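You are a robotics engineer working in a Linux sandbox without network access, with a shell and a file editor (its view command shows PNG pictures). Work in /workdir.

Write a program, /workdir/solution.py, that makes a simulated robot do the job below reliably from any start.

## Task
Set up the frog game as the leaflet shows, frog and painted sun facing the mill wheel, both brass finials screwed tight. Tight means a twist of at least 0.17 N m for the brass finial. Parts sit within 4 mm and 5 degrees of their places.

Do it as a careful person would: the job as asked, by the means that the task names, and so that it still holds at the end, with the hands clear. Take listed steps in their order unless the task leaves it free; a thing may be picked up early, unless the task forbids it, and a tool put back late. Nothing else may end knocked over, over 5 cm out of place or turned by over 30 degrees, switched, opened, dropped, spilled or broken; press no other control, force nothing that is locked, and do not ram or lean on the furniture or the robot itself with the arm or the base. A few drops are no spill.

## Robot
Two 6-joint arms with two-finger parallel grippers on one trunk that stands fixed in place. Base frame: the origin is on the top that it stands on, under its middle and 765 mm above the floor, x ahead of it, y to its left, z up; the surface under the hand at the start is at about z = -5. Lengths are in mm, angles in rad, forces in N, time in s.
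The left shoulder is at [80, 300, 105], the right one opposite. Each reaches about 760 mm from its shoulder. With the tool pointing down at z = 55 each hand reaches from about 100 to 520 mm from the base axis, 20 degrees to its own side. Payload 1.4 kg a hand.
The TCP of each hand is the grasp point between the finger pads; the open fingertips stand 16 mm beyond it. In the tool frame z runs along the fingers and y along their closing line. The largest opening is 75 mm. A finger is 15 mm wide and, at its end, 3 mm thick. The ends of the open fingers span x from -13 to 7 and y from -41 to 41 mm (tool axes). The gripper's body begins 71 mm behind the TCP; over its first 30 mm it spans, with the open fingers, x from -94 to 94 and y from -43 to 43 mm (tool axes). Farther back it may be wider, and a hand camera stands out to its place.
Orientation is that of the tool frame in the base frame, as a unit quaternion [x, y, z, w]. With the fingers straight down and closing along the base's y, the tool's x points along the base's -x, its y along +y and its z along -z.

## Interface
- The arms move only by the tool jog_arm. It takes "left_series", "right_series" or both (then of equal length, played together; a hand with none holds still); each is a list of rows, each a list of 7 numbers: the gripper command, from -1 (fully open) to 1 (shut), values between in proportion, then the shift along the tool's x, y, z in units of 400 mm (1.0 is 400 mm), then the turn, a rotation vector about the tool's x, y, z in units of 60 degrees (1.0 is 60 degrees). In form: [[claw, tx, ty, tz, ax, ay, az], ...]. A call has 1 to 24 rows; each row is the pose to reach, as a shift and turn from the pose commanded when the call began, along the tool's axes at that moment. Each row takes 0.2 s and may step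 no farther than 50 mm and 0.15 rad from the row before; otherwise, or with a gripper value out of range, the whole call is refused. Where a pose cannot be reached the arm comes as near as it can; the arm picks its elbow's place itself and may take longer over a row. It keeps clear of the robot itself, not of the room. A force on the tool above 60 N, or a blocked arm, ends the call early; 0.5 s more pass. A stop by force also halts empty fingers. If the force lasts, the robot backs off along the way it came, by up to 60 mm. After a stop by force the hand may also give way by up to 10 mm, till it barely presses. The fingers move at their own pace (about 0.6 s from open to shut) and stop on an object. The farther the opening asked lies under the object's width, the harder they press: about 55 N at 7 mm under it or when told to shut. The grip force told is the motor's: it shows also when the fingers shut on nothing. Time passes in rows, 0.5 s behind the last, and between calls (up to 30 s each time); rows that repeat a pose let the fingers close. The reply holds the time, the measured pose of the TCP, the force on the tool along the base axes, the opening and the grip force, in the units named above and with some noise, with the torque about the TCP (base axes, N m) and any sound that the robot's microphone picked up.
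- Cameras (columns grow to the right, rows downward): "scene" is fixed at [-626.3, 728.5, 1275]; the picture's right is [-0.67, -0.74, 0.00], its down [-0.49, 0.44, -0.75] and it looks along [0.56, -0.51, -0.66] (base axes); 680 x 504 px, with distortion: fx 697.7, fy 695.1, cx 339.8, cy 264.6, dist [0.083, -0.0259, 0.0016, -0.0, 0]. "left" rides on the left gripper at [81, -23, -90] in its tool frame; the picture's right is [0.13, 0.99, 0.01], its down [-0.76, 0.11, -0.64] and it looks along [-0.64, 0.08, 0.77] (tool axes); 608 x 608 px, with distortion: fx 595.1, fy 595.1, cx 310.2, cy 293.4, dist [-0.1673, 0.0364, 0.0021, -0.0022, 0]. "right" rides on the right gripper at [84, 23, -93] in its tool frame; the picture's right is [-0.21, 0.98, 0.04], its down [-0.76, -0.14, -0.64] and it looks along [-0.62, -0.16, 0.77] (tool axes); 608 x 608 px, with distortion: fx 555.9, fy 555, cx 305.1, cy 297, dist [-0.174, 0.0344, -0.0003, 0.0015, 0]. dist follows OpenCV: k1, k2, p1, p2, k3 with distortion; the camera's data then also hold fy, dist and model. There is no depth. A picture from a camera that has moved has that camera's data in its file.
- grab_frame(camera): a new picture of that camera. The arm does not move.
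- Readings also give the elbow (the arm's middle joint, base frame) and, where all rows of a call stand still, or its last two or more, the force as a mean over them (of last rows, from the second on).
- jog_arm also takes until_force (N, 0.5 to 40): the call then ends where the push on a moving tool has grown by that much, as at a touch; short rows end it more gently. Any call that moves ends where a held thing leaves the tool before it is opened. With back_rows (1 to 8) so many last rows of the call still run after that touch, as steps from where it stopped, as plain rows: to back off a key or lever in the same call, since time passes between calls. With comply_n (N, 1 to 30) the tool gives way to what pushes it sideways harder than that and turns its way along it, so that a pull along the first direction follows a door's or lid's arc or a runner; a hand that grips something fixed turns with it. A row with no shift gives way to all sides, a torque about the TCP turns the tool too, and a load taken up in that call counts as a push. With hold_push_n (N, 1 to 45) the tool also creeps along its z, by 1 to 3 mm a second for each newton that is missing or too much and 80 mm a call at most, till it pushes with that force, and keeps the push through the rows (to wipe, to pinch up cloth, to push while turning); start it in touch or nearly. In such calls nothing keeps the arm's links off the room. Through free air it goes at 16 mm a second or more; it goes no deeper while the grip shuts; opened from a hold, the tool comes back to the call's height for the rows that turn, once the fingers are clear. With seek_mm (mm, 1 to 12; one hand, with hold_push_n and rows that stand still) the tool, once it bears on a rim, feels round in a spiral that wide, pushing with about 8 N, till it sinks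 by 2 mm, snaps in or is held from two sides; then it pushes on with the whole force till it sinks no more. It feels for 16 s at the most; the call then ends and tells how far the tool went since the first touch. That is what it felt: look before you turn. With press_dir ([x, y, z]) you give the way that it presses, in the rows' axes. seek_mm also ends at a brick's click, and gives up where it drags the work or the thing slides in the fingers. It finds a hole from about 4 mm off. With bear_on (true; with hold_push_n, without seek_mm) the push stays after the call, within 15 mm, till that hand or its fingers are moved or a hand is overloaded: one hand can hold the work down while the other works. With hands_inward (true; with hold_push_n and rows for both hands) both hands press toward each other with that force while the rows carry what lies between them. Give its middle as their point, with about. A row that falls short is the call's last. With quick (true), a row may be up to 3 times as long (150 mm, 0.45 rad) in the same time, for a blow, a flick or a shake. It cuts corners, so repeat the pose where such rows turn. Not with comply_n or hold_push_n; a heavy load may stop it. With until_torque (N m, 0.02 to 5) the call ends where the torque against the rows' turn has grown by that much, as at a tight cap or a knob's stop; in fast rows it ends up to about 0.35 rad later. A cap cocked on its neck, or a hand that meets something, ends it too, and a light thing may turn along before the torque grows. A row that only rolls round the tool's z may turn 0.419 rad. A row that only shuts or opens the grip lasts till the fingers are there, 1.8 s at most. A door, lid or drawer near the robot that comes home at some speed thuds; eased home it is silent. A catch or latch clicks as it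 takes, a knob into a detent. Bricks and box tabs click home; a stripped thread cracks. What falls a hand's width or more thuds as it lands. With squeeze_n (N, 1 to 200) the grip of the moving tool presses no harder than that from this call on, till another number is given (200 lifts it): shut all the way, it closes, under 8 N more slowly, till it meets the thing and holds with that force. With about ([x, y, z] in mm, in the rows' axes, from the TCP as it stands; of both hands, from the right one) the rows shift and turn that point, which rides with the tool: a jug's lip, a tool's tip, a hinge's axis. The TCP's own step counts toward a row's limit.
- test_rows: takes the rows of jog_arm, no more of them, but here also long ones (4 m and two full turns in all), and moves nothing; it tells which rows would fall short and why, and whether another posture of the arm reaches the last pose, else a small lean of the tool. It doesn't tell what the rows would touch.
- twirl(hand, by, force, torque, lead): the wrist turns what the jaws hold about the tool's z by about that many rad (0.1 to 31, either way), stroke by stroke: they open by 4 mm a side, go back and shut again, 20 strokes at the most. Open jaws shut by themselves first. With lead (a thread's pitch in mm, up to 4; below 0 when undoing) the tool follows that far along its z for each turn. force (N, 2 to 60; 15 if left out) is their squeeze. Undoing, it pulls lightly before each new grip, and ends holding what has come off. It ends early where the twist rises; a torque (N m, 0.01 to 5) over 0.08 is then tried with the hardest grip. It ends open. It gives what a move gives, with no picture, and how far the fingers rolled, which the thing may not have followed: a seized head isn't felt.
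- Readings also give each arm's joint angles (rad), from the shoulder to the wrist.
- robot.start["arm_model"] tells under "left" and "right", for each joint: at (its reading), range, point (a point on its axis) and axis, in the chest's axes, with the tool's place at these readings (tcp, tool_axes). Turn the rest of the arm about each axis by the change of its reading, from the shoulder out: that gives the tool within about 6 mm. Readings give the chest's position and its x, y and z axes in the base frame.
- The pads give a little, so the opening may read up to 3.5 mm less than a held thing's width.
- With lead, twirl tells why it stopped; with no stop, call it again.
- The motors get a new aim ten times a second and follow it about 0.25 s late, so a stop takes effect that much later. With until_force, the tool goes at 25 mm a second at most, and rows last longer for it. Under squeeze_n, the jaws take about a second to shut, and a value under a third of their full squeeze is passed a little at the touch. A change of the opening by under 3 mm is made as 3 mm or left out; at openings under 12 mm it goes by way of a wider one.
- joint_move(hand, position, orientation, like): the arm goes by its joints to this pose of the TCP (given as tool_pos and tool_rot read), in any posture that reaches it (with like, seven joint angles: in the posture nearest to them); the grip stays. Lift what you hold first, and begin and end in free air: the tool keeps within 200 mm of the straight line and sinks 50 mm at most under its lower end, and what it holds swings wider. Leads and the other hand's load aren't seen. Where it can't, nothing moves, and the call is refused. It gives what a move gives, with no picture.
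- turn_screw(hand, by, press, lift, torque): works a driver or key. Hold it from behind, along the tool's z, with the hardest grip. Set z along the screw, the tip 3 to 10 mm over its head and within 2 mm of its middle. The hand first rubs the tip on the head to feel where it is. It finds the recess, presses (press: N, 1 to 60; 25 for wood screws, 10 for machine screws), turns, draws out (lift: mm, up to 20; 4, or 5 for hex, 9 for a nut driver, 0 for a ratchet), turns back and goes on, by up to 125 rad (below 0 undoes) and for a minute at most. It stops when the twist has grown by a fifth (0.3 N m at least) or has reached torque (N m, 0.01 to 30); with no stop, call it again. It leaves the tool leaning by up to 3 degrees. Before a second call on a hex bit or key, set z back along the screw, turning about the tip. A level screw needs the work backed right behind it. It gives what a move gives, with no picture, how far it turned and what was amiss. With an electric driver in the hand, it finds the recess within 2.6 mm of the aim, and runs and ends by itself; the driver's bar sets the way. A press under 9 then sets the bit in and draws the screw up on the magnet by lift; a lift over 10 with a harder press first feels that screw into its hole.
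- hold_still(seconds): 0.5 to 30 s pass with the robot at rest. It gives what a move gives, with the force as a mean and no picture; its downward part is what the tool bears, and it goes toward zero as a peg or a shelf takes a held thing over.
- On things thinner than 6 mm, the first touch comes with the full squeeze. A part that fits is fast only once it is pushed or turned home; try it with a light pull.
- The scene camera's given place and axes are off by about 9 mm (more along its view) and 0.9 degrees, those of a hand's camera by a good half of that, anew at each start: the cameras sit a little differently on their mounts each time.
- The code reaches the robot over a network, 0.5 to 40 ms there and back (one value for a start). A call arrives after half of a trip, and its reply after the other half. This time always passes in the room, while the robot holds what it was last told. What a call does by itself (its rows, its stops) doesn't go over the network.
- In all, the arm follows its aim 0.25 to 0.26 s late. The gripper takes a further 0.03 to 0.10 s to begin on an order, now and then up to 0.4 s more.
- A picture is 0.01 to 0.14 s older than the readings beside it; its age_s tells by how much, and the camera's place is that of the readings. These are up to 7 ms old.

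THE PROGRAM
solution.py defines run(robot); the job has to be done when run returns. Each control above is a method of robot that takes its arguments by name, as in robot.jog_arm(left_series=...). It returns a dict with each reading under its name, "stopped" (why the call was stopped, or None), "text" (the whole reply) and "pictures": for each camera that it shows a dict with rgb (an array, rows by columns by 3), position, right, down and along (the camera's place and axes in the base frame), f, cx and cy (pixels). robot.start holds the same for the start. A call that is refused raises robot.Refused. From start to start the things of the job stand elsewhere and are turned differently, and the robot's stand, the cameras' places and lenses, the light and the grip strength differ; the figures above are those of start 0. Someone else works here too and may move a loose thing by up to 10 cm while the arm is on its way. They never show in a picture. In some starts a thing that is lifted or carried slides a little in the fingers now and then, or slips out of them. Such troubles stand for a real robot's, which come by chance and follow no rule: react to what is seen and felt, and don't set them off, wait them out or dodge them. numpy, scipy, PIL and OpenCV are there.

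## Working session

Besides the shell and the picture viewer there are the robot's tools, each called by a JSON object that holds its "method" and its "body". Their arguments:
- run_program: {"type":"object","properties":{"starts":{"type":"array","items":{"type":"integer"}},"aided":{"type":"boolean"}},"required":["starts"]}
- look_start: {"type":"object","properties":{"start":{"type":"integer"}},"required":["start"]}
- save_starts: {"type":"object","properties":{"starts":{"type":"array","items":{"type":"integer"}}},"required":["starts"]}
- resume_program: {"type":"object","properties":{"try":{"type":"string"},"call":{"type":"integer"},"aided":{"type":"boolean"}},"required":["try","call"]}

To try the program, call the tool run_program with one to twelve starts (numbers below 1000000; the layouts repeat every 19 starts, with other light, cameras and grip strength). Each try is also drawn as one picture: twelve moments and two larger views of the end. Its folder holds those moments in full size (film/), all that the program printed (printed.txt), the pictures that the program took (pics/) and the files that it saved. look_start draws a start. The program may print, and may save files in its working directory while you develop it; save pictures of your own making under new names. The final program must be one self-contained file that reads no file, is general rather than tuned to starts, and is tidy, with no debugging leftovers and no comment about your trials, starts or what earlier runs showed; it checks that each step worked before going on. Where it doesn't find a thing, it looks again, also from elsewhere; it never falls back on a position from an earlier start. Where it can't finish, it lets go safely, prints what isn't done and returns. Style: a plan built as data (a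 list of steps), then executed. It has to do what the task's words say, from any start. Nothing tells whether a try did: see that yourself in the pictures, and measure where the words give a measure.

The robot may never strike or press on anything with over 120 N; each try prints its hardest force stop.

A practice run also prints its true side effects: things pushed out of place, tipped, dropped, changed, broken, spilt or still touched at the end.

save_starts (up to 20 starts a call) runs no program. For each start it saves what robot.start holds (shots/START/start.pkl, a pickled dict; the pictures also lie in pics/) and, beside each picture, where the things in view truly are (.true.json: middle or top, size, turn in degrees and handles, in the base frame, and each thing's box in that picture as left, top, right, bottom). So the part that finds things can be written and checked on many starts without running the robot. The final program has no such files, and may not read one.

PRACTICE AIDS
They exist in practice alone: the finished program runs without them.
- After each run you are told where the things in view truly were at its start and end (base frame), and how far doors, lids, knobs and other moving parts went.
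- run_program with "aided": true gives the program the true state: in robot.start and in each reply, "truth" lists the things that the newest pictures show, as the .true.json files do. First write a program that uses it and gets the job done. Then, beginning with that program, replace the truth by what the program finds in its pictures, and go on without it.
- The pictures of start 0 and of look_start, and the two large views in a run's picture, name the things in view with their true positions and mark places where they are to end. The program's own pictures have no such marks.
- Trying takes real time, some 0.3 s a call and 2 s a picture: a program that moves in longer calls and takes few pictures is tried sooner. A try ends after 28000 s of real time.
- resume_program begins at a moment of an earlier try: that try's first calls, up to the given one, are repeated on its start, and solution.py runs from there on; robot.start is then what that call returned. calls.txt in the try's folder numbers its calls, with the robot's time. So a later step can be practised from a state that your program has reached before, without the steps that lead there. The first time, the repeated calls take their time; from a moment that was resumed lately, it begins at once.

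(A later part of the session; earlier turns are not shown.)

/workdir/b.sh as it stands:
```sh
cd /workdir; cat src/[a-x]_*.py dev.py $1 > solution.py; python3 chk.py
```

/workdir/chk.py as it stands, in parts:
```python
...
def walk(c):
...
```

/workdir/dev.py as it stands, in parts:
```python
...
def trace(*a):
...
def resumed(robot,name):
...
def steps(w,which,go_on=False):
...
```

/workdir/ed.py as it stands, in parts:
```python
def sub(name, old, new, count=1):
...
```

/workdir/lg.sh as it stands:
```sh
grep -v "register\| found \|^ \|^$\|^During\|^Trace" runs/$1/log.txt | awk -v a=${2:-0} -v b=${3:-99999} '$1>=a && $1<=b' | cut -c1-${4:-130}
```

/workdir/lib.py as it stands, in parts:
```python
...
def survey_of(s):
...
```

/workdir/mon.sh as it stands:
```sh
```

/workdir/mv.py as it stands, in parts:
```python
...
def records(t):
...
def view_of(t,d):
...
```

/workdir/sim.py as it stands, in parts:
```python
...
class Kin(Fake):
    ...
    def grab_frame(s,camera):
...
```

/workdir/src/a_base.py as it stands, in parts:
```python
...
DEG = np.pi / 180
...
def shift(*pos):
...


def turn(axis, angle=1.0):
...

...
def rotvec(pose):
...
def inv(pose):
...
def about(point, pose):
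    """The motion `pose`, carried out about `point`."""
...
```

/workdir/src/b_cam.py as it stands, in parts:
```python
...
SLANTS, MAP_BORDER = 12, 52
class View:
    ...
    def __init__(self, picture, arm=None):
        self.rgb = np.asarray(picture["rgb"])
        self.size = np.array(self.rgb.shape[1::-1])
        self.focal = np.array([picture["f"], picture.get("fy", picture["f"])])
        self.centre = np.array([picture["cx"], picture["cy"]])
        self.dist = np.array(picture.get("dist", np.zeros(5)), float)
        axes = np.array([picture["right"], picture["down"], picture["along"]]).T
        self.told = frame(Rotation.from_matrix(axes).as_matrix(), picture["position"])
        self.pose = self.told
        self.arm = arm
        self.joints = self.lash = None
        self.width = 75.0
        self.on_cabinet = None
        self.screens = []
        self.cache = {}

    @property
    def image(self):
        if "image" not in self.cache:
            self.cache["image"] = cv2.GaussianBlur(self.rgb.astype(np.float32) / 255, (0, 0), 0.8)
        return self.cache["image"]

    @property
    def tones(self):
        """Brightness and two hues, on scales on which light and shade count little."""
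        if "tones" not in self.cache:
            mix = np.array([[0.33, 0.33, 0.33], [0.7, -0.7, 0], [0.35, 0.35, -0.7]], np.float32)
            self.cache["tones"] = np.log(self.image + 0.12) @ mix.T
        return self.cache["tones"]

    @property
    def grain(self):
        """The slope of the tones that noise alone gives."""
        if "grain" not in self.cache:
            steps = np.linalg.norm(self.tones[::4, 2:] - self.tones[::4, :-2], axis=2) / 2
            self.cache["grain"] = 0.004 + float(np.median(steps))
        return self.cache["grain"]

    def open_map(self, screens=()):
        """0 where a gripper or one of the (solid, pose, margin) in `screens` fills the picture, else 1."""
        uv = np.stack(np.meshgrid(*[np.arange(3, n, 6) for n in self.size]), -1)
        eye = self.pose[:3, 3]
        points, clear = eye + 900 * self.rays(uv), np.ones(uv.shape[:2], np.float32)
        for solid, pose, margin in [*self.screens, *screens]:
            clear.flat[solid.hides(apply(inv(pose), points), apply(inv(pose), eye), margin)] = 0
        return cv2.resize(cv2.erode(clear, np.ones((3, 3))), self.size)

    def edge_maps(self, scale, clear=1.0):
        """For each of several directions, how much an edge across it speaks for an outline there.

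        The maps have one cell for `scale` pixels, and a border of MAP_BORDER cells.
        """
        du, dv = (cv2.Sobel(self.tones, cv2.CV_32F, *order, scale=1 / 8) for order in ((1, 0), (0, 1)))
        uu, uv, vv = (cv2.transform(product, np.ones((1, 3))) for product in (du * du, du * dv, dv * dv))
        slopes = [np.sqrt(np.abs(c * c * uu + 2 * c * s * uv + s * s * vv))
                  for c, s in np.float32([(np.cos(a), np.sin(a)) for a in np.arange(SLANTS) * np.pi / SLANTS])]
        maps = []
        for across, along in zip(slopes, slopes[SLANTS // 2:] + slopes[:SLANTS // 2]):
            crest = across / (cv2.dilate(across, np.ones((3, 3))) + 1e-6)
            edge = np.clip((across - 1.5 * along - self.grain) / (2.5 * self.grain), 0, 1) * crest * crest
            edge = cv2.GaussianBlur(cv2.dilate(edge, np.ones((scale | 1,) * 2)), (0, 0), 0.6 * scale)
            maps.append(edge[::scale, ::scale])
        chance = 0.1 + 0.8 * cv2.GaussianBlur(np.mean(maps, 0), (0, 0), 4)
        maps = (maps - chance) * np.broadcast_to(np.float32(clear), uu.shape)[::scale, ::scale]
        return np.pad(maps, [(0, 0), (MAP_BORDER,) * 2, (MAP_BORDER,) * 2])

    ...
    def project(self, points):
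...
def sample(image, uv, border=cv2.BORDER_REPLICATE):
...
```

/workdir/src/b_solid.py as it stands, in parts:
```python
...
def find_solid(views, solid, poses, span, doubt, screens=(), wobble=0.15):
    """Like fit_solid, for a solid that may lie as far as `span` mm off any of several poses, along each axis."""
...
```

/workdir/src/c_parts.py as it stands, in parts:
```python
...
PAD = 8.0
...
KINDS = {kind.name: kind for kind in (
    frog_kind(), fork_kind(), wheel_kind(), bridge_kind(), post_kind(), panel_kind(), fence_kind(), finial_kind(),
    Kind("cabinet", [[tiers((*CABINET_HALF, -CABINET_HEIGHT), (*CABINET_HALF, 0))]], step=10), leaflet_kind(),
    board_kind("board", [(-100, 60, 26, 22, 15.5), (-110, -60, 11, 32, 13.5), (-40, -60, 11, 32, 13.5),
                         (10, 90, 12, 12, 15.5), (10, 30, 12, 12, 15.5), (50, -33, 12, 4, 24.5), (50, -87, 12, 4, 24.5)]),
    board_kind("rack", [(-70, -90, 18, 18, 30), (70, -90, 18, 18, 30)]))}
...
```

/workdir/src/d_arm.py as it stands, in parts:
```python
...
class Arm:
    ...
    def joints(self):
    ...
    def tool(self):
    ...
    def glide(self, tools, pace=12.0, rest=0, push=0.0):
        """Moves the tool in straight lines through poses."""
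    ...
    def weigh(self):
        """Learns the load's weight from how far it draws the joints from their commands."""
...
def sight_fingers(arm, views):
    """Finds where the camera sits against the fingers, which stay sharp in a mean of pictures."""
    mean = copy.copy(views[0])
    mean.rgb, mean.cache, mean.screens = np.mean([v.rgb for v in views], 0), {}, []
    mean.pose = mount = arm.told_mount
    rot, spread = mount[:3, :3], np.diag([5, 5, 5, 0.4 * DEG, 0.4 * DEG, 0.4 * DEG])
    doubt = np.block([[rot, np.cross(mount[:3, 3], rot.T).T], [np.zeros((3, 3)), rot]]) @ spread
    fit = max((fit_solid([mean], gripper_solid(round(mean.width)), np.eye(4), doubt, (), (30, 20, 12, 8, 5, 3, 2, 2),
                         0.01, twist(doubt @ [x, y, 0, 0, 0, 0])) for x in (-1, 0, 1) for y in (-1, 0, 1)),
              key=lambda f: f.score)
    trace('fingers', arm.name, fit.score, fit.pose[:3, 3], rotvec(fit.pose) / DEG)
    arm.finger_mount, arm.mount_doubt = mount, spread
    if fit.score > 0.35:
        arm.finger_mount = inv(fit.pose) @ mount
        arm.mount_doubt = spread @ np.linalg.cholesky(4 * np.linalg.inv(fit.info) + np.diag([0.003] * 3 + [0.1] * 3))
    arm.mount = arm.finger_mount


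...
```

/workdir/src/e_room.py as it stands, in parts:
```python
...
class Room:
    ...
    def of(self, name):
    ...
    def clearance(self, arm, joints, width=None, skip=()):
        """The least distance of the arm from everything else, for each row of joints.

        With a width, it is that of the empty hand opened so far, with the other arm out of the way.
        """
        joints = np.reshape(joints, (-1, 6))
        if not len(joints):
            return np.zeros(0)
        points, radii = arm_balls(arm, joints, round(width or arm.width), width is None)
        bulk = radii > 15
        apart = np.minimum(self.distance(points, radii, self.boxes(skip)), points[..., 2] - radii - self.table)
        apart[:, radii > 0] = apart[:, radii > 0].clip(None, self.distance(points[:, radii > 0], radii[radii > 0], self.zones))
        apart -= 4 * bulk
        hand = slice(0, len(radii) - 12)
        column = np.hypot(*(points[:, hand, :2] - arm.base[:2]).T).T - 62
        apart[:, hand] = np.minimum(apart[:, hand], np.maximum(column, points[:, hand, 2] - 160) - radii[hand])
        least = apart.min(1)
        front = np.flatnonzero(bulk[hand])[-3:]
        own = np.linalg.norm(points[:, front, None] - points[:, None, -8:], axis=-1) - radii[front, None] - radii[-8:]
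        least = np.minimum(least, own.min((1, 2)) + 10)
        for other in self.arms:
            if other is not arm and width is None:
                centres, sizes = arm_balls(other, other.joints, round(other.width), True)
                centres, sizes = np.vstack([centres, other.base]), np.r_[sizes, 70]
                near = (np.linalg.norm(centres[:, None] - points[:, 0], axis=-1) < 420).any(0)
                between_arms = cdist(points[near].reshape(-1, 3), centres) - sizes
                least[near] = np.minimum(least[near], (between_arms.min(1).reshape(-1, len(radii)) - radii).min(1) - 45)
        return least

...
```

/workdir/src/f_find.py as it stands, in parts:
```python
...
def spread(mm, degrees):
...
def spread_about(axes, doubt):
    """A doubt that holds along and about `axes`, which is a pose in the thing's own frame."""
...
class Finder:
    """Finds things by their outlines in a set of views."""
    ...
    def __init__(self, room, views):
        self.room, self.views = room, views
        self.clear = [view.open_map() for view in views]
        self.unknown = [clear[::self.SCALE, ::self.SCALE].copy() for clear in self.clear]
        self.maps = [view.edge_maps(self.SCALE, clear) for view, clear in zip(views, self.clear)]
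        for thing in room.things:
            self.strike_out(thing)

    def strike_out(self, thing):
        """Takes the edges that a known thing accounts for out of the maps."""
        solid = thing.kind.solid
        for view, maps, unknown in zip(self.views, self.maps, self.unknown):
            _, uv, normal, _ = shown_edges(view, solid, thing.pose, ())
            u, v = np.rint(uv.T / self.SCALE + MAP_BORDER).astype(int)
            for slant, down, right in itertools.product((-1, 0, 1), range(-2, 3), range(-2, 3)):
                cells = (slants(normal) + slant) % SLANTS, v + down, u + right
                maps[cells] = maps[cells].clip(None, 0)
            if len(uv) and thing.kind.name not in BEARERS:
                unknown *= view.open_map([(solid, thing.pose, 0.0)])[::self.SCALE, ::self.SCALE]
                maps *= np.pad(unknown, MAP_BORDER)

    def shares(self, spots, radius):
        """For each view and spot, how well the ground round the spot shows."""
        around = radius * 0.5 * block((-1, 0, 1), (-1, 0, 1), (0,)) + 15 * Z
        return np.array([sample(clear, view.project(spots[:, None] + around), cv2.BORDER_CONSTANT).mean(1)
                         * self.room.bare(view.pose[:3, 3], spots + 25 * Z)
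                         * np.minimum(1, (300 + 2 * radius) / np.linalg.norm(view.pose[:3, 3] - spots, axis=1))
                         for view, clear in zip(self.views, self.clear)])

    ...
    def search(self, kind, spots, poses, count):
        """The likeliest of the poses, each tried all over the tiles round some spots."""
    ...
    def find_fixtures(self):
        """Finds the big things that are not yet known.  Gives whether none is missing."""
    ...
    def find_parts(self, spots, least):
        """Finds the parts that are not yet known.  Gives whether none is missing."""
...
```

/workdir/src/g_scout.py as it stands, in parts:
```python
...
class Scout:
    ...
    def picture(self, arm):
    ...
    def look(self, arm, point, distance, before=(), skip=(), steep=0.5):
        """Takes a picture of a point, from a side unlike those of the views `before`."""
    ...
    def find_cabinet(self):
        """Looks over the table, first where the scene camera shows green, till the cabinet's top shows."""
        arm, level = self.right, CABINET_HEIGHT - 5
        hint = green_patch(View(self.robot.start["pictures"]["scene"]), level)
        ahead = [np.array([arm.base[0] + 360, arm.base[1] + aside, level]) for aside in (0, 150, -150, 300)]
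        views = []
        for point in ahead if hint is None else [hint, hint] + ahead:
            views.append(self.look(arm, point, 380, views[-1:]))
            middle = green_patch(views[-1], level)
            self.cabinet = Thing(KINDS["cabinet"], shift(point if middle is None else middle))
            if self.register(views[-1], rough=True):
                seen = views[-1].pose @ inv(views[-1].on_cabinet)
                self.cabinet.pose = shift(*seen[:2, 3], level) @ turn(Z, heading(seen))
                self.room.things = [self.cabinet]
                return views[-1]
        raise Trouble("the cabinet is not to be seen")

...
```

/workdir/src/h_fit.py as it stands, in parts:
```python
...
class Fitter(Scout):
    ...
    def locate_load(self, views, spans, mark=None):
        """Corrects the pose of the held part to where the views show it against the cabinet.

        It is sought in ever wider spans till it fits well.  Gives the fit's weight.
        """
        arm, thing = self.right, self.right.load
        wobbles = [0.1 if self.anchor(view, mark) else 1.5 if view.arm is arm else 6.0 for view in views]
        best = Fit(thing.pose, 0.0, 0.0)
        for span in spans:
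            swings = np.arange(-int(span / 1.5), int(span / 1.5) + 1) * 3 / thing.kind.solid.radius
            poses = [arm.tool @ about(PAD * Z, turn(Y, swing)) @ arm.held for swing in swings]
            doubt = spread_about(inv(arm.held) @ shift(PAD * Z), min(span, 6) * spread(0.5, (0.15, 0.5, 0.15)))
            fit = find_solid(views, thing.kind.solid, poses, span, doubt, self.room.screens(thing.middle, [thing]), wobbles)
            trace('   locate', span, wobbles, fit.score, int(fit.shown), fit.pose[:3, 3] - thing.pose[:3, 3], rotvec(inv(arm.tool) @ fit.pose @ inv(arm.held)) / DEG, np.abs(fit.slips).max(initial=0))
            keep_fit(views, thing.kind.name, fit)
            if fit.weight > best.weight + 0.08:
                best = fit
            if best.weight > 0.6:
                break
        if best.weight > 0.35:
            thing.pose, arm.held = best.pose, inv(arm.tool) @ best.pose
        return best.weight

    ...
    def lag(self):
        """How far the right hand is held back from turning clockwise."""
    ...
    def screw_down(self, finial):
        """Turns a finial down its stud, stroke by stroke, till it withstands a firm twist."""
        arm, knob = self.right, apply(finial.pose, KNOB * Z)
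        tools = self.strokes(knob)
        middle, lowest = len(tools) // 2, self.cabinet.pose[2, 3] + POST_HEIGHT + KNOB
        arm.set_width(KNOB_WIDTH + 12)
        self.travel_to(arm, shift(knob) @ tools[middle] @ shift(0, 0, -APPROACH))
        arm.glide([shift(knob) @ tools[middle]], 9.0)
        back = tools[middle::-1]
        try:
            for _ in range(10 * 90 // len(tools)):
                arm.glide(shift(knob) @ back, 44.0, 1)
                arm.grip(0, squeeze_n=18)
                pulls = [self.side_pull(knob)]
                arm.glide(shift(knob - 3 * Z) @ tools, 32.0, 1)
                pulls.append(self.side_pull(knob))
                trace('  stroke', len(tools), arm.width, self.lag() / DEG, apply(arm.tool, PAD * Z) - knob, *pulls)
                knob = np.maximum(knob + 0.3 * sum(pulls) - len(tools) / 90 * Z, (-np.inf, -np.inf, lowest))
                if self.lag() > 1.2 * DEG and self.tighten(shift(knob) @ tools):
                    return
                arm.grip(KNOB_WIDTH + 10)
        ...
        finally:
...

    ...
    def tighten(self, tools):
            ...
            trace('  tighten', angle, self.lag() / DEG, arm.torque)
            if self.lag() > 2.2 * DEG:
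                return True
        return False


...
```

View /workdir/v/a.png

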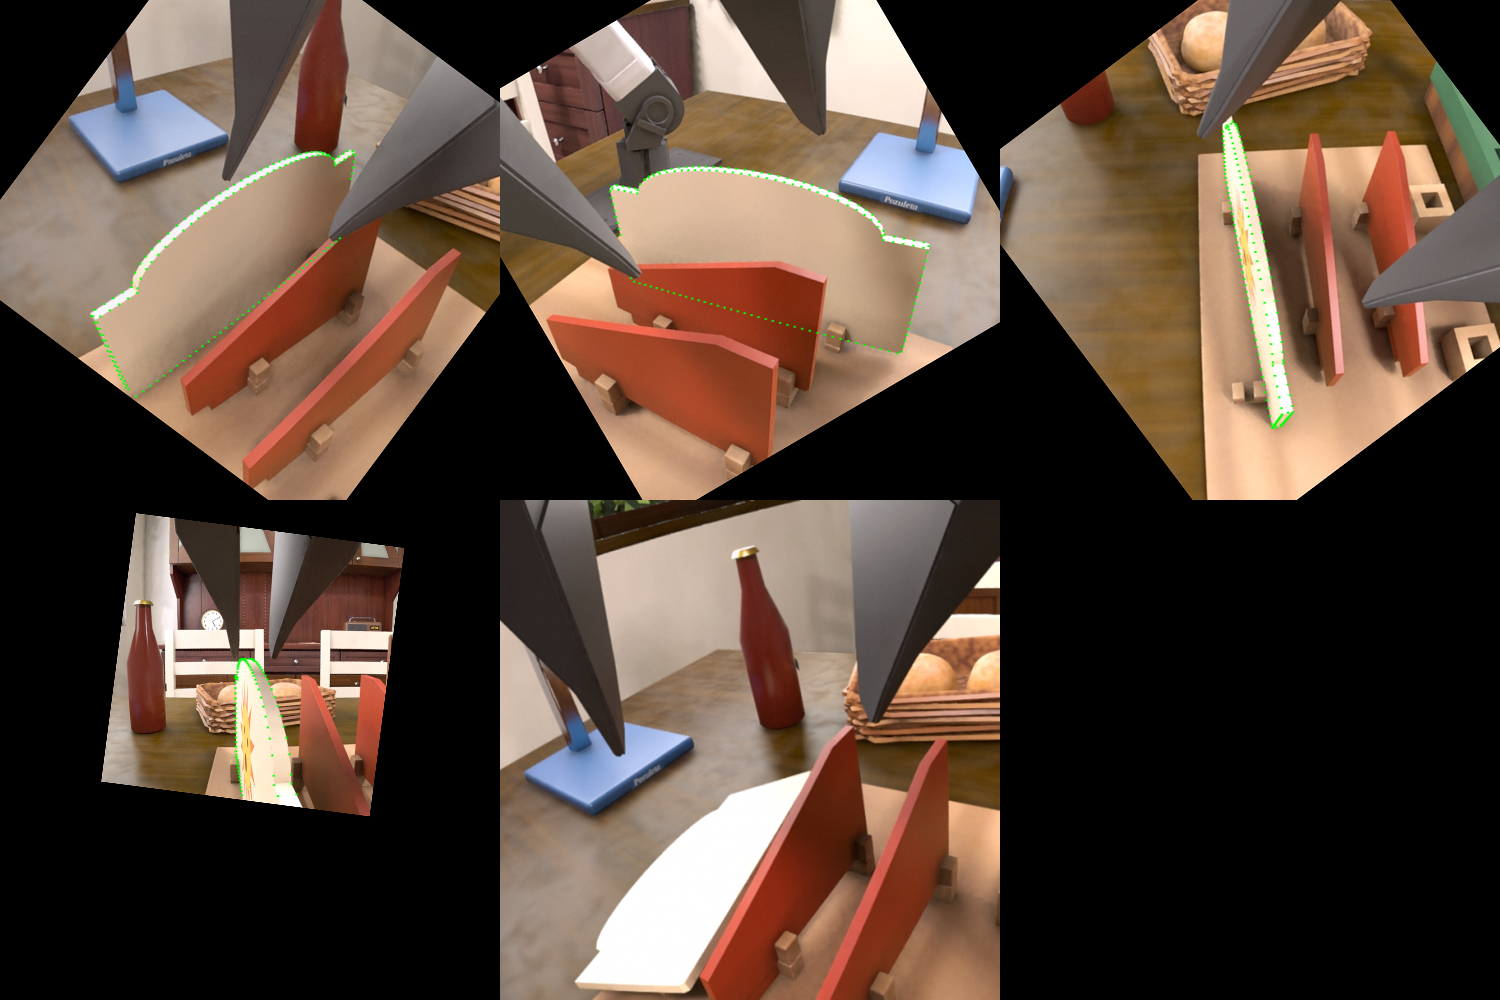

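```bash
cd /workdir; grep -l "panel" runs/*/log.txt | tr '\n' ' '; for r in runs/0[23]*_start0 runs/*_start11; do [ -f $r/log.txt ] && grep "lift\|rock" $r/log.txt | cut -c1-110 | sed "s|^|$(basename $r) |" | tail -4; done; python3 tru.py 039_start19 "back panel,fence board" 690 740 2>&1 | tail; cat tru.py; grep -n "^71[6-9] \|^72[0-5] " runs/039_start19/calls.txt | cut -c1-200
```

```text
runs/018_start0/log.txt runs/019_start0/log.txt runs/020_start0/log.txt runs/021_start0/log.txt runs/033_start0/log.txt runs/033_start10/log.txt runs/033_start3/log.txt runs/035_start0/log.txt runs/035_start10/log.txt runs/035_start14/log.txt runs/036_start10/log.txt runs/037_start10/log.txt runs/038_start10/log.txt runs/039_start19/log.txt runs/039_start21/log.txt runs/039_start22/log.txt runs/039_start25/log.txt runs/039_start27/log.txt 020_start0 lifted 0.00 26.20
021_start0 lifted 5.50 55.30
024_start0   lifted 0.00 [0.00 0.00 0.00 0.00 0.00 0.00] [-0.10 -0.30 -0.70] [0.01 -0.07 0.00]
025_start0   lifted 24.60 [0.00 0.00 0.00 0.00 0.00 0.00] [-0.40 -0.10 -2.60] [-0.01 -0.02 0.03]
026_start0   lifted 24.60 [0.00 0.00 0.00 0.00 0.00 0.00] [-0.20 -0.40 -2.40] [-0.01 -0.02 0.05]
033_start0 444   lift 0 0 [-1.4 0.1 22.2]
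033_start0 486   lift 0 0 [-0.0 -0.1 22.9]
033_start0 534   lift 0 0 [-1.3 0.2 23.7]
033_start0 578   lift 0 0 [-0.9 0.1 22.6]
035_start0 441   lift 0 0 [-0.1 0.1 20.8]
035_start0 474   lift 0 0 [-0.4 0.0 19.6]
035_start0 554   lift 0 0 [-0.9 0.4 18.8]
035_start0 591   lift 0 0 [-0.8 -0.9 20.4]
700 fence board [291.  88.  14.] -86.0 0
728 fence board [278.  90.  14.] -85.0 0
from mv import *
t=sys.argv[1]; last={}
a,b=(int(sys.argv[3]),int(sys.argv[4])) if len(sys.argv)>3 else (0,1e9)
for r in records(t):
    if r[0]=='truth' and a<=r[1]<=b:
        for x in r[2]:
            if any(k in x['name'] for k in sys.argv[2].split(',')):
                c=np.array(x['centre']); L=last.setdefault(x['name'],[])
                if all(np.linalg.norm(c-p)>1.5 for p in L[-4:]): L.append(c); print(r[1],x['name'],c,x['yaw'],x['tilt'])
716:716 1446.9 s jog_arm
717:717 1447.9 s jog_arm
718:718 1450.0 s jog_arm
719:719 1451.7 s jog_arm
720:720 1453.1 s jog_arm
721:721 1455.6 s jog_arm
722:722 1458.2 s jog_arm
723:723 1461.3 s jog_arm
724:724 1462.0 s jog_arm
725:725 1463.0 s jog_arm
```

```bash
cd /workdir; for r in 018_start0 019_start0 020_start0 021_start0; do echo == $r; grep -v register runs/$r/log.txt | grep -n -i -B2 -A6 "lifted\|stuck" | cut -c1-140 | head -30; done; for r in 033_start0 035_start0; do echo == $r;  sh lg.sh $r | grep -A12 "step 8" ; done; python3 - <<'E'
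import json
for s in (0,11,19,38,1):
    for c in ('scene','left','right'):
        T=json.load(open(f'/workdir/shots/{s}/pics/000_{c}.true.json'))
        T=T if isinstance(T,list) else T.get('things',T)
        for t in T:
            if c=='scene' and ('panel' in t['name'] or 'fence' in t['name']): print(s,{k:v for k,v in t.items() if k not in('box','handles')})
E
```

```text
== 018_start0
== 019_start0
== 020_start0
6-shut 15.70 8.70 465.60
7-shut 15.70 8.90 466.40
8:lifted 0.00 26.20
9-firm 0.00 26.80
10-  load panel 0.23 241.07 [0.40 0.78 2.73] [0.94 2.47 -0.69]
11-STATE s2.pkl time 470.60
== 021_start0
6-shut 5.50 54.80 469.90
7-shut 5.50 55.20 470.60
8:lifted 5.50 55.30
9-firm 5.50 55.40
10-  load panel 0.86 215.45 [0.68 -0.01 -1.66] [0.74 1.25 0.15]
11-STATE s2.pkl time 474.30
12-lam 24.00
13-  load panel 0.98 221.14 [0.25 0.06 -0.73] [-0.85 -0.00 -0.24]
14-  locate 3 0.89 1143.89 [-0.43 -0.21 0.61] [-0.58 0.29 -0.25] [0.78 -0.13 -0.38 0.12 0.18 -0.05] [-0.33 0.13 0.94] [-0.30 0.93 0.20] [-0.
== 033_start0
== 035_start0
0 {'name': 'side fence', 'centre': [289.0, 118.0, 59.0], 'size': [6.0, 162.0, 107.0], 'yaw': -86.0, 'tilt': 0, 'foot_top_z': [6.0, 113.0]}
0 {'name': 'side fence', 'centre': [293.0, 58.0, 59.0], 'size': [6.0, 162.0, 107.0], 'yaw': -86.0, 'tilt': 0, 'foot_top_z': [6.0, 113.0]}
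0 {'name': 'sun panel', 'centre': [295.0, 172.0, 70.0], 'size': [235.0, 6.0, 125.0], 'yaw': -171.0, 'tilt': 2, 'foot_top_z': [4.0, 137.0]}
11 {'name': 'side fence', 'centre': [324.0, 95.0, 55.0], 'size': [6.0, 162.0, 107.0], 'yaw': -86.0, 'tilt': 0, 'foot_top_z': [1.0, 108.0]}
11 {'name': 'side fence', 'centre': [328.0, 35.0, 55.0], 'size': [6.0, 162.0, 107.0], 'yaw': -86.0, 'tilt': 0, 'foot_top_z': [1.0, 108.0]}
11 {'name': 'sun panel', 'centre': [331.0, 147.0, 65.0], 'size': [235.0, 6.0, 125.0], 'yaw': 178.0, 'tilt': 2, 'foot_top_z': [-1.0, 131.0]}
19 {'name': 'side fence', 'centre': [289.0, 118.0, 59.0], 'size': [6.0, 162.0, 107.0], 'yaw': -86.0, 'tilt': 0, 'foot_top_z': [6.0, 113.0]}
19 {'name': 'side fence', 'centre': [293.0, 58.0, 59.0], 'size': [6.0, 162.0, 107.0], 'yaw': -86.0, 'tilt': 0, 'foot_top_z': [6.0, 113.0]}
19 {'name': 'sun panel', 'centre': [295.0, 172.0, 70.0], 'size': [235.0, 6.0, 125.0], 'yaw': -171.0, 'tilt': 2, 'foot_top_z': [4.0, 137.0]}
38 {'name': 'side fence', 'centre': [289.0, 118.0, 59.0], 'size': [6.0, 162.0, 107.0], 'yaw': -86.0, 'tilt': 0, 'foot_top_z': [6.0, 113.0]}
38 {'name': 'side fence', 'centre': [293.0, 58.0, 59.0], 'size': [6.0, 162.0, 107.0], 'yaw': -86.0, 'tilt': 0, 'foot_top_z': [6.0, 113.0]}
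38 {'name': 'sun panel', 'centre': [295.0, 172.0, 70.0], 'size': [235.0, 6.0, 125.0], 'yaw': -171.0, 'tilt': 2, 'foot_top_z': [4.0, 137.0]}
1 {'name': 'side fence', 'centre': [340.0, 84.0, 64.0], 'size': [6.0, 162.0, 107.0], 'yaw': -92.0, 'tilt': 0, 'foot_top_z': [11.0, 118.0]}
1 {'name': 'side fence', 'centre': [338.0, 24.0, 64.0], 'size': [6.0, 162.0, 107.0], 'yaw': -92.0, 'tilt': 0, 'foot_top_z': [11.0, 118.0]}
1 {'name': 'sun panel', 'centre': [342.0, 144.0, 77.0], 'size': [235.0, 6.0, 125.0], 'yaw': 178.0, 'tilt': 0, 'foot_top_z': [15.0, 140.0]}
```

```bash
cd /workdir; cat mon.sh; tail -48 mon.txt | awk 'NR%3==0'; sed -n 111,124p src/b_cam.py
```

```text
12:12:35 1671 1.16 15 15 4 3 409 15 4 3 444 15 4 3 460 15 4 3 143 15 4 3 153 
12:18:36 3847 0.38 14 15 3 2 742 15 3 2 756 15 3 2 774 15 3 2 710 15 3 2 759 
12:24:36 3845 0.10 14 15 3 2 742 15 3 2 757 15 3 2 774 15 3 2 710 15 3 2 759 
12:30:36 2443 0.14 14 15 15 3 2 757 15 3 2 710 15 3 2 759 
12:36:36 2424 0.23 14 15 3 2 757 15 3 2 710 15 3 2 759 
12:42:36 2411 0.10 14 15 3 2 757 15 3 2 710 15 3 2 756 
12:48:36 2432 0.04 14 15 3 2 757 15 3 2 710 15 3 2 816 
12:54:36 1683 0.03 14 15 3 2 757 15 3 2 710 
13:00:36 1670 0.03 14 15 3 2 757 15 3 2 710 
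13:06:36 1668 0.00 14 15 3 2 757 15 3 2 710 
13:12:36 1667 0.00 14 15 3 2 757 15 3 2 710 
13:18:36 1662 0.02 14 15 3 2 757 15 3 2 710 
13:24:36 991 0.00 14 15 3 2 757 
13:30:36 985 0.00 14 15 3 2 757 
def slants(normal):
    return np.rint(np.arctan2(normal[..., 1], normal[..., 0]) * SLANTS / np.pi).astype(int) % SLANTS


def match(maps, uv, normal, moves):
    """The mean of the edge maps under outlines, for each of several moves of them; all in the maps' cells."""
    span = min(int(np.abs(moves).max()) + 1, MAP_BORDER // 2 - 1)
    windows = np.lib.stride_tricks.sliding_window_view(maps, (2 * span + 1,) * 2, (1, 2))
    corner = np.clip(np.rint(uv).astype(int) + MAP_BORDER - span, 0, np.array(windows.shape[2:0:-1]) - 1)
    du, dv = np.rint(moves.T + span).astype(int).clip(0, 2 * span)
    return windows[slants(normal), corner[..., 1], corner[..., 0]].mean(-3)[..., dv, du]


def pixel_normals(view, local, along, outward):
```

```bash
cd /workdir; cat > t42.py <<'E'
from lib import *
import resource
rss=lambda: resource.getrusage(resource.RUSAGE_SELF).ru_maxrss//1000
print('base',rss())
s=int(sys.argv[1]); w,V,T,W=survey_of(s); print(len(V),rss()); t0=time.time()
room=w.room; room.things=[w.cabinet]
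Finder(room,V).find_fixtures(); print(rss())
spots=room.spots(room.of('board')[0].middle,310)
Finder(room,V).find_parts(spots,0.56); print(rss(),time.time()-t0)
E
python3 t42.py 14 > /tmp/before.txt; cat /tmp/before.txt
python3 - <<'E'
from ed import *
s=open('src/b_cam.py').read()
i=s.index('    @property\n    def image'); j=s.index('    def open_map')
s=s[:i]+'''    @property
    def image(self):
        return cv2.GaussianBlur(self.rgb.astype(np.float32) / 255, (0, 0), 0.8)

    @property
    @functools.lru_cache(8)
    def tones(self):
        """Brightness and two hues, on scales on which light and shade count little."""
        mix = np.array([[0.33, 0.33, 0.33], [0.7, -0.7, 0], [0.35, 0.35, -0.7]], np.float32)
        return cv2.transform(np.log(self.image + 0.12), mix)

    @functools.cached_property
    def grain(self):
        """The slope of the tones that noise alone gives."""
        return 0.004 + float(np.median(np.linalg.norm(self.tones[::4, 2:] - self.tones[::4, :-2], axis=2))) / 2

'''+s[j:]
s=s.replace("        self.cache = {}\n","")
s=s.replace("The maps have one cell for `scale` pixels, and a border of MAP_BORDER cells.","The maps count in hundredths, have one cell for `scale` pixels, and a border of MAP_BORDER cells.")
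s=s.replace("return np.pad(maps, [(0, 0)","return np.pad(np.rint(100 * maps).astype(np.int8), [(0, 0)")
s=s.replace("corner[..., 0]].mean(-3)[..., dv, du]","corner[..., 0]].mean(-3, np.float32)[..., dv, du] / 100")
open('src/b_cam.py','w').write(s)
sub('d_',"mean.rgb, mean.cache, mean.screens = np.mean([v.rgb for v in views], 0), {}, []","mean.rgb, mean.screens = np.mean([v.rgb for v in views], 0, np.float32), []\n    del mean.grain")
sub('f_','''        self.clear = [view.open_map() for view in views]
        self.unknown = [clear[::self.SCALE, ::self.SCALE].copy() for clear in self.clear]
        self.maps = [view.edge_maps(self.SCALE, clear) for view, clear in zip(views, self.clear)]
''','''        self.clear = [view.open_map()[::self.SCALE, ::self.SCALE].copy() for view in views]
        self.unknown = [clear.copy() for clear in self.clear]
        self.maps = [view.edge_maps(self.SCALE, view.open_map()) for view in views]
''')
sub('f_',"maps *= np.pad(unknown, MAP_BORDER)","maps[:] = maps * np.pad(unknown, MAP_BORDER)")
sub('f_',"sample(clear, view.project(spots[:, None] + around), cv2.BORDER_CONSTANT)","sample(clear, view.project(spots[:, None] + around) / self.SCALE, cv2.BORDER_CONSTANT)")
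E
grep -n "edge_maps\|\.image\|\.cache" src/*.py; python3 t42.py 14
```

```text
base 129
29 142
found board 0.77 [223.5 -602.8 15.9]
found rack 0.62 [333.1 -55.8 18.0]
found post 0.86 [248.3 -131.0 79.7]
found post 0.90 [385.2 -157.9 79.7]
found fence 0.87 [328.2 -85.8 65.8]
found fence 0.73 [341.0 -28.1 63.6]
found panel 0.87 [352.6 31.7 78.8]
found leaflet 0.94 [520.6 -581.6 135.9]
627
found wheel 0.61 [289.3 -611.1 26.7]
found bridge 0.79 [30.3 -668.7 15.9]
found bridge 0.76 [160.0 -707.8 17.5]
found finial 0.68 [285.9 -682.1 25.0]
found finial 0.66 [387.4 -546.9 26.6]
found fork 0.73 [262.8 -555.6 35.8]
825 30.458017587661743
src/b_cam.py:34:        return cv2.transform(np.log(self.image + 0.12), mix)
src/b_cam.py:36:    @functools.cached_property
src/b_cam.py:50:    def edge_maps(self, scale, clear=1.0):
src/b_cam.py:195:        line = sample(view.image, uv[:, None] + offsets[None, :, None] * normal[:, None])
src/b_cam.py:215:    r, g, b = np.moveaxis(sample(view.image, view.project(grid), cv2.BORDER_CONSTANT), -1, 0)
src/b_cam.py:227:    flat = np.log(sample(view.image[..., 1], uv, cv2.BORDER_CONSTANT) + 0.06)
src/b_solid.py:96:    @functools.cache
src/b_solid.py:204:        total += sweep(view, view.edge_maps(scale, view.open_map()), scale, solid, poses, shifts)
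src/c_parts.py:11:@functools.cache
src/c_parts.py:19:@functools.cache
src/f_find.py:56:        colours.append(sample(view.image, uv)[shown])
src/f_find.py:87:        self.maps = [view.edge_maps(self.SCALE, view.open_map()) for view in views]
src/f_find.py:114:        return [cv2.GaussianBlur(likeness(view.image[::self.SCALE, ::self.SCALE], kind) ** 3 * unknown, (0, 0), 2)
base 129
29 140
found board 0.76 [223.3 -602.8 15.9]
found rack 0.62 [333.0 -55.8 18.0]
found post 0.86 [248.3 -131.0 79.7]
found post 0.90 [385.2 -157.9 79.7]
found fence 0.87 [328.3 -85.8 65.8]
found fence 0.73 [341.0 -28.1 63.6]
found panel 0.87 [352.6 31.7 78.8]
found leaflet 0.94 [520.6 -581.6 135.9]
276
found wheel 0.62 [289.3 -611.2 26.8]
found bridge 0.79 [30.3 -668.7 15.9]
found bridge 0.76 [160.0 -707.8 17.5]
found finial 0.69 [285.9 -682.1 25.0]
found finial 0.67 [387.4 -547.2 26.2]
found fork 0.73 [262.8 -555.7 35.8]
337 30.801012754440308
```

```bash
cd /workdir; for t in 21 22; do echo == $t; grep "stroke\|tighten\|TROUBLE\|step 1[12]" runs/039_start$t/log.txt | awk '{ if ($2=="stroke") printf "%s/%s ", $3,$5; else if ($2=="tighten") printf "T%s:%s ", $3,$4; else printf "\n%s\n", $0}'; echo; done; grep -v register runs/039_start25/log.txt | grep -A45 "step 4" | cut -c1-140 | tail -38
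```

```text
== 21

393 TROUBLE the fingers missed the bridge

431 TROUBLE the fingers missed the bridge

914 ## step 11 finial
25/0.25 25/0.07 25/0.41 25/0.35 25/0.40 25/0.12 25/0.16 25/0.22 25/0.08 25/0.30 25/0.12 25/0.40 25/0.06 25/0.26 25/0.38 25/0.32 25/0.34 25/0.36 25/0.20 25/0.22 25/0.01 25/0.10 25/0.75 25/0.57 25/0.77 25/0.47 25/0.51 25/0.55 25/0.46 25/0.74 25/0.40 25/0.68 25/0.74 25/0.44 25/0.48 25/0.77 
1123 TROUBLE the finial does not go tight
23/0.87 23/1.13 23/1.17 23/0.84 23/0.72 23/0.87 23/0.86 23/0.80 23/0.87 23/1.25 T3:1.07 T5:1.99 T7:2.45 
1195 ## step 12 finial
21/0.57 21/0.68 21/0.16 21/0.37 21/0.47 21/0.25 21/0.11 21/0.11 21/0.32 21/0.45 21/0.42 21/0.58 21/0.47 21/0.67 21/0.66 21/0.37 21/0.61 21/0.82 21/0.52 21/0.36 21/0.57 21/0.49 21/0.66 21/0.55 21/0.27 21/0.57 21/0.72 21/0.73 21/0.57 21/0.78 21/0.73 21/0.83 21/1.13 21/0.57 21/0.89 21/0.94 21/0.73 21/0.83 21/1.04 21/1.04 21/1.00 21/0.57 
1429 TROUBLE the finial does not go tight
19/1.02 19/0.83 19/0.98 19/0.73 19/0.89 19/0.77 19/0.93 19/0.68 19/0.72 19/0.41 19/0.69 19/0.77 19/0.89 19/0.69 19/0.75 19/0.80 19/0.79 19/0.69 19/0.36 19/0.42 19/0.63 19/0.42 19/0.80 19/0.69 19/0.54 19/0.72 19/0.69 19/0.68 19/0.44 19/0.80 19/0.33 19/0.53 19/0.73 19/0.33 19/0.75 19/0.74 19/0.34 19/0.59 19/0.58 19/0.27 19/0.58 19/0.94 19/0.48 19/0.48 19/0.79 19/0.27 19/0.12 
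1632 TROUBLE the finial does not go tight
19/0.99 19/0.76 19/0.99 19/1.36 T3:0.79 T5:1.65 T7:2.16 T9:2.71 
== 22

787 ## step 11 finial
30/0.01 30/0.45 30/0.25 30/0.63 30/0.45 30/0.04 30/0.55 30/0.33 30/0.35 30/0.01 30/0.25 30/0.25 30/0.28 30/0.42 30/-0.10 30/0.19 30/0.24 30/0.22 30/1.04 30/1.51 T3:1.77 T5:2.96 
978 ## step 12 finial

1017 TROUBLE the fingers missed the finial
31/0.32 31/0.50 31/0.20 31/0.16 31/0.36 31/0.44 31/0.34 31/0.57 31/0.18 31/0.18 31/0.29 31/0.29 31/0.52 31/0.31 31/0.25 31/0.53 31/0.47 31/0.87 31/1.10 31/0.77 31/0.93 31/1.03 31/0.83 31/0.85 31/1.07 31/0.91 31/0.71 31/1.11 31/0.83 
1223 TROUBLE the finial does not go tight
31/1.18 31/1.14 31/1.04 31/0.83 31/0.91 31/0.81 31/0.93 31/1.06 31/0.71 31/0.95 31/0.83 31/1.02 31/0.85 31/1.01 31/0.95 31/0.81 31/0.85 31/1.05 31/0.79 31/0.75 31/0.71 31/0.67 31/0.71 31/0.75 31/0.89 31/0.83 31/0.67 31/0.68 31/1.03 
1382 TROUBLE the finial does not go tight
31/1.10 31/0.98 31/0.85 31/0.49 31/0.81 31/0.89 31/0.93 31/0.94 31/1.22 T3:0.70 T5:1.67 T7:2.48 
372    locate 3 [0.1, 0.1, 0.1] 0.51 524 [0.1 -0.2 -0.5] [-0.9 -3.0 -0.5] 0.02
372    locate 8 [0.1, 0.1, 0.1] 0.53 541 [-0.4 -0.2 -0.5] [-2.4 -2.2 -0.4] 0.09
377 CABINET (0.49 0.00)
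384    locate 3 [0.1, 0.1, 0.1] 0.50 499 [0.0 0.2 -0.3] [-1.2 -2.8 -0.6] 0.10
384    locate 8 [0.1, 0.1, 0.1] 0.53 511 [-0.3 0.3 -0.4] [-2.9 -2.3 0.2] 0.21
384    locate 15 [0.1, 0.1, 0.1] 0.53 501 [-0.2 0.2 -0.4] [-2.4 -2.5 -0.5] 0.21
391    locate 1 [0.1, 0.1] 0.50 359 [1.0 0.1 0.4] [-0.0 0.3 -0.0] 0.10
391    locate 8 [0.1, 0.1] 0.50 360 [0.8 -0.0 0.4] [-0.1 0.7 -0.8] 0.06
391   hover [0.5 0.4 0.3] [0.1 0.5 -0.1]
394    locate 1 [0.1, 0.1] 0.51 359 [-0.0 -0.6 -0.3] [-0.0 0.0 -0.0] 0.06
394    locate 8 [0.1, 0.1] 0.53 346 [-0.1 -0.6 -0.4] [-0.4 -0.4 0.1] 0.05
394   hover [-0.2 -0.0 -0.5] [0.3 0.2 -0.1]
398   dip [2.9 -0.6 4.0]
399   shaken [3.0 -0.8 4.1]
400   shaken [3.2 -1.3 4.2]
401   shaken [3.2 -1.0 4.2]
406    locate 1 [0.1, 0.1] 0.51 359 [-0.2 -0.5 -0.0] [0.0 0.3 0.0] 0.04
406    locate 8 [0.1, 0.1] 0.55 344 [0.3 -0.7 0.3] [0.6 1.4 -0.8] 0.06
406   hover [-0.3 -0.7 -1.0] [0.1 0.5 0.0]
409    locate 1 [0.1, 0.1] 0.50 348 [0.1 0.4 -0.1] [0.0 0.4 -0.0] 0.01
409    locate 8 [0.1, 0.1] 0.49 333 [2.5 -0.1 0.9] [0.9 2.7 0.2] 0.02
409   hover [0.2 0.5 -0.8] [-0.1 0.5 -0.2]
413   dip [2.6 -0.7 3.3]
414   shaken [2.9 -0.7 4.0]
415   shaken [2.9 -1.1 4.1]
416   shaken [3.0 -1.1 4.1]
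423    locate 3 [0.1, 0.1, 0.1] 0.51 504 [-0.6 -0.8 -0.4] [-0.1 1.2 -0.1] 0.17
423    locate 8 [0.1, 0.1, 0.1] 0.53 500 [-0.7 -0.6 -0.4] [-0.6 1.2 0.9] 0.20
428 CABINET (0.82 0.00)
435    locate 3 [0.1, 0.1, 0.1] 0.53 507 [-0.9 -0.3 -0.3] [0.0 1.2 -0.2] 0.20
435    locate 8 [0.1, 0.1, 0.1] 0.53 505 [-1.0 -0.3 -0.3] [-0.0 1.2 -0.2] 0.21
435    locate 15 [0.1, 0.1, 0.1] 0.52 507 [-1.0 -0.3 -0.3] [-0.1 1.2 -0.2] 0.19
441    locate 1 [0.1, 0.1] 0.53 337 [0.8 -0.3 -0.2] [0.0 0.0 0.0] 0.03
441    locate 8 [0.1, 0.1] 0.55 340 [0.5 -0.0 -0.4] [-0.6 -0.5 1.5] 0.03
441   hover [0.4 -0.2 -0.8] [0.1 0.1 -0.2]
445   dip [3.3 -0.9 4.3]
446   shaken [3.1 -1.8 4.4]
447   shaken [3.3 -1.5 4.4]
```

```bash
cd /workdir; python3 - <<'E'
import re,collections,numpy as np
for t in (19,21,22,25,27):
    D=collections.defaultdict(list); k=None
    for l in open(f'runs/039_start{t}/log.txt'):
        m=re.search(r'## step (\d+ \w+)',l)
        if m: k=m.group(1)
        m=re.search(r'locate (1|3) \[.*?\] (\S+) (\d+)',l)
        if m: D[k].append(float(m.group(2))*int(m.group(3))/(int(m.group(3))+40))
    print(t,' '.join('%s:%d %.2f-%.2f'%(k.split()[1][:3],len(v),min(v),max(v)) for k,v in D.items()))
E
cat > t43.py <<'E'
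from mv import *
t='039_start25'
for n in (372,384,423):
    _,_,D,name,pose,slips,score,things=[r for r in records(t) if r[0]=='fit' and r[1]==n][0]
    V=[view_of(t,d) for d in D]; tool=V[-1].screens[0][1]; K=KINDS[name]; held=inv(tool)@pose
    screens=[(KINDS[k].solid,p,0.7) for k,p in things if np.linalg.norm(p[:3,3]-pose[:3,3])>5 and np.linalg.norm(p[:3,3]-pose[:3,3])<200]
    for label,axes,rot in (('y',[Y],(0.15,.5,.15)),('y',[Y],0.8),('tool',[X,Y,Z],0.5),('part',[Y,*held[:3,:3].T],0.5),('part',[Y,*held[:3,:3].T],(0.15,.5,.15))):
        span=8; t0=time.time()
        swings = np.arange(-int(span / 1.5), int(span / 1.5) + 1) * 3 / K.solid.radius
        poses=[tool@about(PAD*Z,turn(a,s))@held for s in swings for a in axes]
        doubt = spread_about(inv(held) @ shift(PAD * Z), min(span, 6) * spread(0.5, rot))
        f=find_solid(V,K.solid,poses,span,doubt,screens,[0.1]*3)
        print(n,label,rot,'%.2f'%f.weight,rotvec(inv(pose)@f.pose)/DEG,'%.1fs'%(time.time()-t0))
E
python3 t43.py
```

```text
19 fro:3 0.52-0.58 for:3 0.56-0.62 for:4 0.58-0.62 whe:2 0.56-0.60 bri:2 0.66-0.67 bri:3 0.56-0.62 pos:2 0.76-0.79 pos:5 0.80-0.83
21 fro:2 0.52-0.58 for:6 0.56-0.65 for:3 0.56-0.61 whe:2 0.60-0.65 bri:3 0.58-0.67 bri:6 0.70-0.75 pos:9 0.67-0.76 pos:5 0.76-0.81 pan:3 0.78-0.80 fen:5 0.73-0.82 fen:4 0.75-0.79 fin:3 0.57-0.67 fin:4 0.45-0.51
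22 fro:3 0.53-0.55 for:2 0.58-0.65 for:3 0.55-0.62 whe:2 0.64-0.67 bri:3 0.73-0.77 bri:3 0.61-0.63 pos:5 0.76-0.79 pos:5 0.78-0.81 pan:6 0.74-0.77 fen:6 0.78-0.81 fen:5 0.62-0.80 fin:6 0.56-0.58 fin:4 0.53-0.56
25 fro:2 0.60-0.60 for:2 0.61-0.66 for:2 0.59-0.66 whe:2 0.66-0.68 bri:15 0.45-0.53
27 fro:2 0.54-0.57 for:2 0.61-0.64 for:6 0.56-0.63 whe:6 0.66-0.69
372 y (0.15, 0.5, 0.15) 0.49 [-0.87  1.19  1.37] 0.3s
372 y 0.8 0.52 [-1.26  5.98  1.73] 0.2s
372 tool 0.5 0.68 [-1.95 12.93  1.51] 0.3s
372 part 0.5 0.68 [-2.12 13.13  1.64] 0.3s
372 part (0.15, 0.5, 0.15) 0.68 [-2.1  13.31  1.57] 0.3s
384 y (0.15, 0.5, 0.15) 0.50 [-0.65  1.33  1.14] 0.3s
384 y 0.8 0.52 [-0.95  2.64  1.39] 0.2s
384 tool 0.5 0.66 [-2.16 12.98  1.34] 0.2s
384 part 0.5 0.66 [-2.08 13.26  1.39] 0.3s
384 part (0.15, 0.5, 0.15) 0.66 [-2.13 13.2   1.32] 0.2s
423 y (0.15, 0.5, 0.15) 0.47 [-0.39  0.8   0.28] 0.3s
423 y 0.8 0.46 [-1.36  1.5   0.63] 0.2s
423 tool 0.5 0.65 [-1.62 13.    0.4 ] 0.2s
423 part 0.5 0.65 [-1.66 13.03  0.45] 0.2s
423 part (0.15, 0.5, 0.15) 0.65 [-1.6  13.38  0.41] 0.2s
```

```bash
cd /workdir; grep -h "weight" runs/039_start2[12]/log.txt | tr '\n' ';'; python3 - <<'E'
from ed import *
sub('d_',"    del mean.grain",'    vars(mean).pop("grain", None)')
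sub('b_cam',"    @property\n    def image","    @property\n    @functools.lru_cache(2)\n    def image")
sub('b_cam',"lru_cache(8)","lru_cache(7)")
sub('e_',"""        if not len(joints):
            return np.zeros(0)
""","""        if not 0 < len(joints) <= 1000:
            return np.concatenate([[]] + [self.clearance(arm, joints[k:k + 1000], width, skip) for k in range(0, len(joints), 1000)])
""")
sub('g_',"views.append(self.look(arm, point, 380, views[-1:]))","views.append(self.look(arm, point, min(380, np.linalg.norm((point - arm.base)[:2])), views[-1:]))")
sub('h_',"""            poses = [arm.tool @ about(PAD * Z, turn(Y, swing)) @ arm.held for swing in swings]
            doubt = spread_about(inv(arm.held) @ shift(PAD * Z), min(span, 6) * spread(0.5, (0.15, 0.5, 0.15)))
""","""            axes, give = ([Y], (0.15, 0.5, 0.15)) if span < 6 else ([X, Y, Z], (0.3, 0.5, 0.3))
            poses = [arm.tool @ about(PAD * Z, turn(axis, swing)) @ arm.held for swing in swings for axis in axes]
            doubt = spread_about(inv(arm.held) @ shift(PAD * Z), min(span, 6) * spread(0.5, give))
""")
sub('h_',"            for _ in range(10 * 90 // len(tools)):","            for stroke in range(10 * 90 // len(tools)):")
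sub('h_',"if self.lag() > 1.2 * DEG and self.tighten","if (stroke % 4 == 3 or self.lag() > 0.9 * DEG) and self.tighten")
sub('h_',"""            if self.lag() > 2.2 * DEG:
                return True
        return False
""","""            if not (angle > 4) * 0.9 < self.lag() / DEG < 2.2:
                break
        return self.lag() > 2.2 * DEG
""".replace("if not (angle > 4) * 0.9 < self.lag() / DEG < 2.2:","if self.lag() > 2.2 * DEG or (angle > 4 and self.lag() < 0.9 * DEG):"))
E
cat > ex15.py <<'E'
def main(robot):
    w=resumed(robot,'039_start19/s701.pkl'); arm=w.right
    def spy(tag,start):
        r=robot.grab_frame(camera='scene'); w.picture(w.left)
        d=inv(start)@arm.tool
        trace(tag,arm.tool[:3,3]-start[:3,3],rotvec(arm.tool@inv(start))/DEG,[(t['name'][:8],t['centre'],t['yaw'],t['tilt']) for t in r['truth'] if t['name'] in('sun panel','fence board')])
    def lift():
        kind=arm.load.kind; start,middle=arm.tool,arm.load.middle
        w.look(w.left,middle-50*Z,260,steep=0.2); spy('start',start)
        top=shift(0,0,kind.rise)@start
        for pull in (0,1.5,3,4.5,7):
            twists=[about(middle,turn(Z,a*DEG))@top for a in (4,-4,2,-2)] if pull else []
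            for tw in twists+[top]:
                arm.glide([tw],8.0,2,pull*Z); spy('pull %s'%pull,start)
            if arm.tool[2,3]-start[2,3]>kind.rise-7:
                arm.burden=pull; arm.weigh(); trace('weight',arm.burden); spy('weighed',start); return
    w.lift=lift
    steps(w,[8])
ATTEMPTS=1
E
sh b.sh ex15.py
```

```text
174   weight 2.47 45.60;198   weight 2.65 45.60;245   weight 0.42 11.60;303   weight 0.59 11.60;351   weight 0.23 30.50;410   weight 0.44 11.40;447   weight 0.01 56.90;497   weight 0 15.30;548   weight 0.27 25.20;658   weight 0.28 25.20;717   weight 0.63 5.40;799   weight 0.15 5.10;871   weight 0.33 5.10;932   weight 0.49 24.80;1212   weight 0.99 24.60;163   weight 4.42 45.50;185   weight 4.27 45.50;234   weight 0.02 11.60;280   weight 0.44 11.60;328   weight 0.82 28.70;372   weight 0.29 15.20;424   weight 0.52 57.40;471   weight 1.05 25.70;533   weight 0.68 25.10;592   weight 1.09 5.30;656   weight 0.24 5.00;735   weight 0.17 5.00;805   weight 0.62 24.80;993   weight 0.72 25.10;1032   weight 0.80 24.80;ATTR? min 1302
ATTR? min 964
ATTR? clip 1303
```

{"method": "resume_program", "body": {"try": "039_start19", "call": 701, "aided": true}}

```text
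start 19: the program ran to its end; ended at 1465 s after 24 calls; force stops 0; side effects: none; picture: runs/041_start19/film.png
truly, at the start (base frame, mm): frog game cabinet middle [431.0, -191.0, 26.0], turned -88.0 degrees; grooved post middle [227.0, -6.0, 73.0], turned 90.0 degrees; side fence middle [289.0, 118.0, 59.0], turned -86.0 degrees; mill fork middle [364.0, -384.0, 30.0], turned -88.0 degrees; arched bridge middle [197.0, -594.0, 10.0], turned -135.0 degrees; grooved post middle [367.0, 3.0, 73.0], turned 94.0 degrees; side fence middle [293.0, 58.0, 59.0], turned -86.0 degrees; mill fork middle [358.0, -420.0, 29.0], turned 8.0 degrees; arched bridge middle [337.0, -570.0, 12.0], turned 53.0 degrees; sun panel middle [295.0, 172.0, 70.0], turned -171.0 degrees; mill wheel middle [502.0, -530.0, 20.0], turned -81.0 degrees; brass frog middle [258.0, -418.0, 38.0], turned 92.0 degrees; brass finial middle [513.0, -435.0, 20.0], turned 106.0 degrees; brass finial middle [231.0, -364.0, 20.0], turned 125.0 degrees; unsealed sauce bottle middle [527.0, 358.0, 102.0], turned 55.0 degrees; frog board middle [357.0, -474.0, 11.0], turned -88.0 degrees
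truly, at the end (base frame, mm): frog game cabinet middle [431.0, -192.0, 26.0], turned -88.0 degrees; grooved post middle [546.0, -312.0, 97.0], turned 2.0 degrees; side fence middle [272.0, 119.0, 59.0], turned -85.0 degrees; mill fork middle [347.0, -222.0, 68.0], turned 92.0 degrees; arched bridge middle [343.0, -115.0, 69.0], turned 92.0 degrees; grooved post middle [536.0, -62.0, 97.0], turned 92.0 degrees; side fence middle [277.0, 59.0, 59.0], turned -85.0 degrees; mill fork middle [345.0, -168.0, 68.0], turned 92.0 degrees; arched bridge middle [350.0, -275.0, 69.0], turned 92.0 degrees; sun panel middle [272.0, 221.0, 20.0], turned -158.0 degrees; mill wheel middle [347.0, -195.0, 81.0], turned -88.0 degrees; brass frog middle [428.0, -192.0, 76.0], turned -88.0 degrees; brass finial middle [507.0, -436.0, 20.0], turned 108.0 degrees; brass finial middle [222.0, -375.0, 20.0], turned 127.0 degrees; crown capper middle [347.0, 511.0, 180.0], turned 2.0 degrees; frog board middle [353.0, -481.0, 11.0], turned -86.0 degrees
FAILED 8 the left arm finds no place to look from
```

```bash
cd /workdir; sed -i "s/w.look(w.left,middle-50\*Z,260,steep=0.2); //; s/; w.picture(w.left)/; w.picture(w.right)/" ex15.py; sh b.sh ex15.py
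```

```text
ATTR? min 1302
ATTR? min 964
ATTR? clip 1303
```

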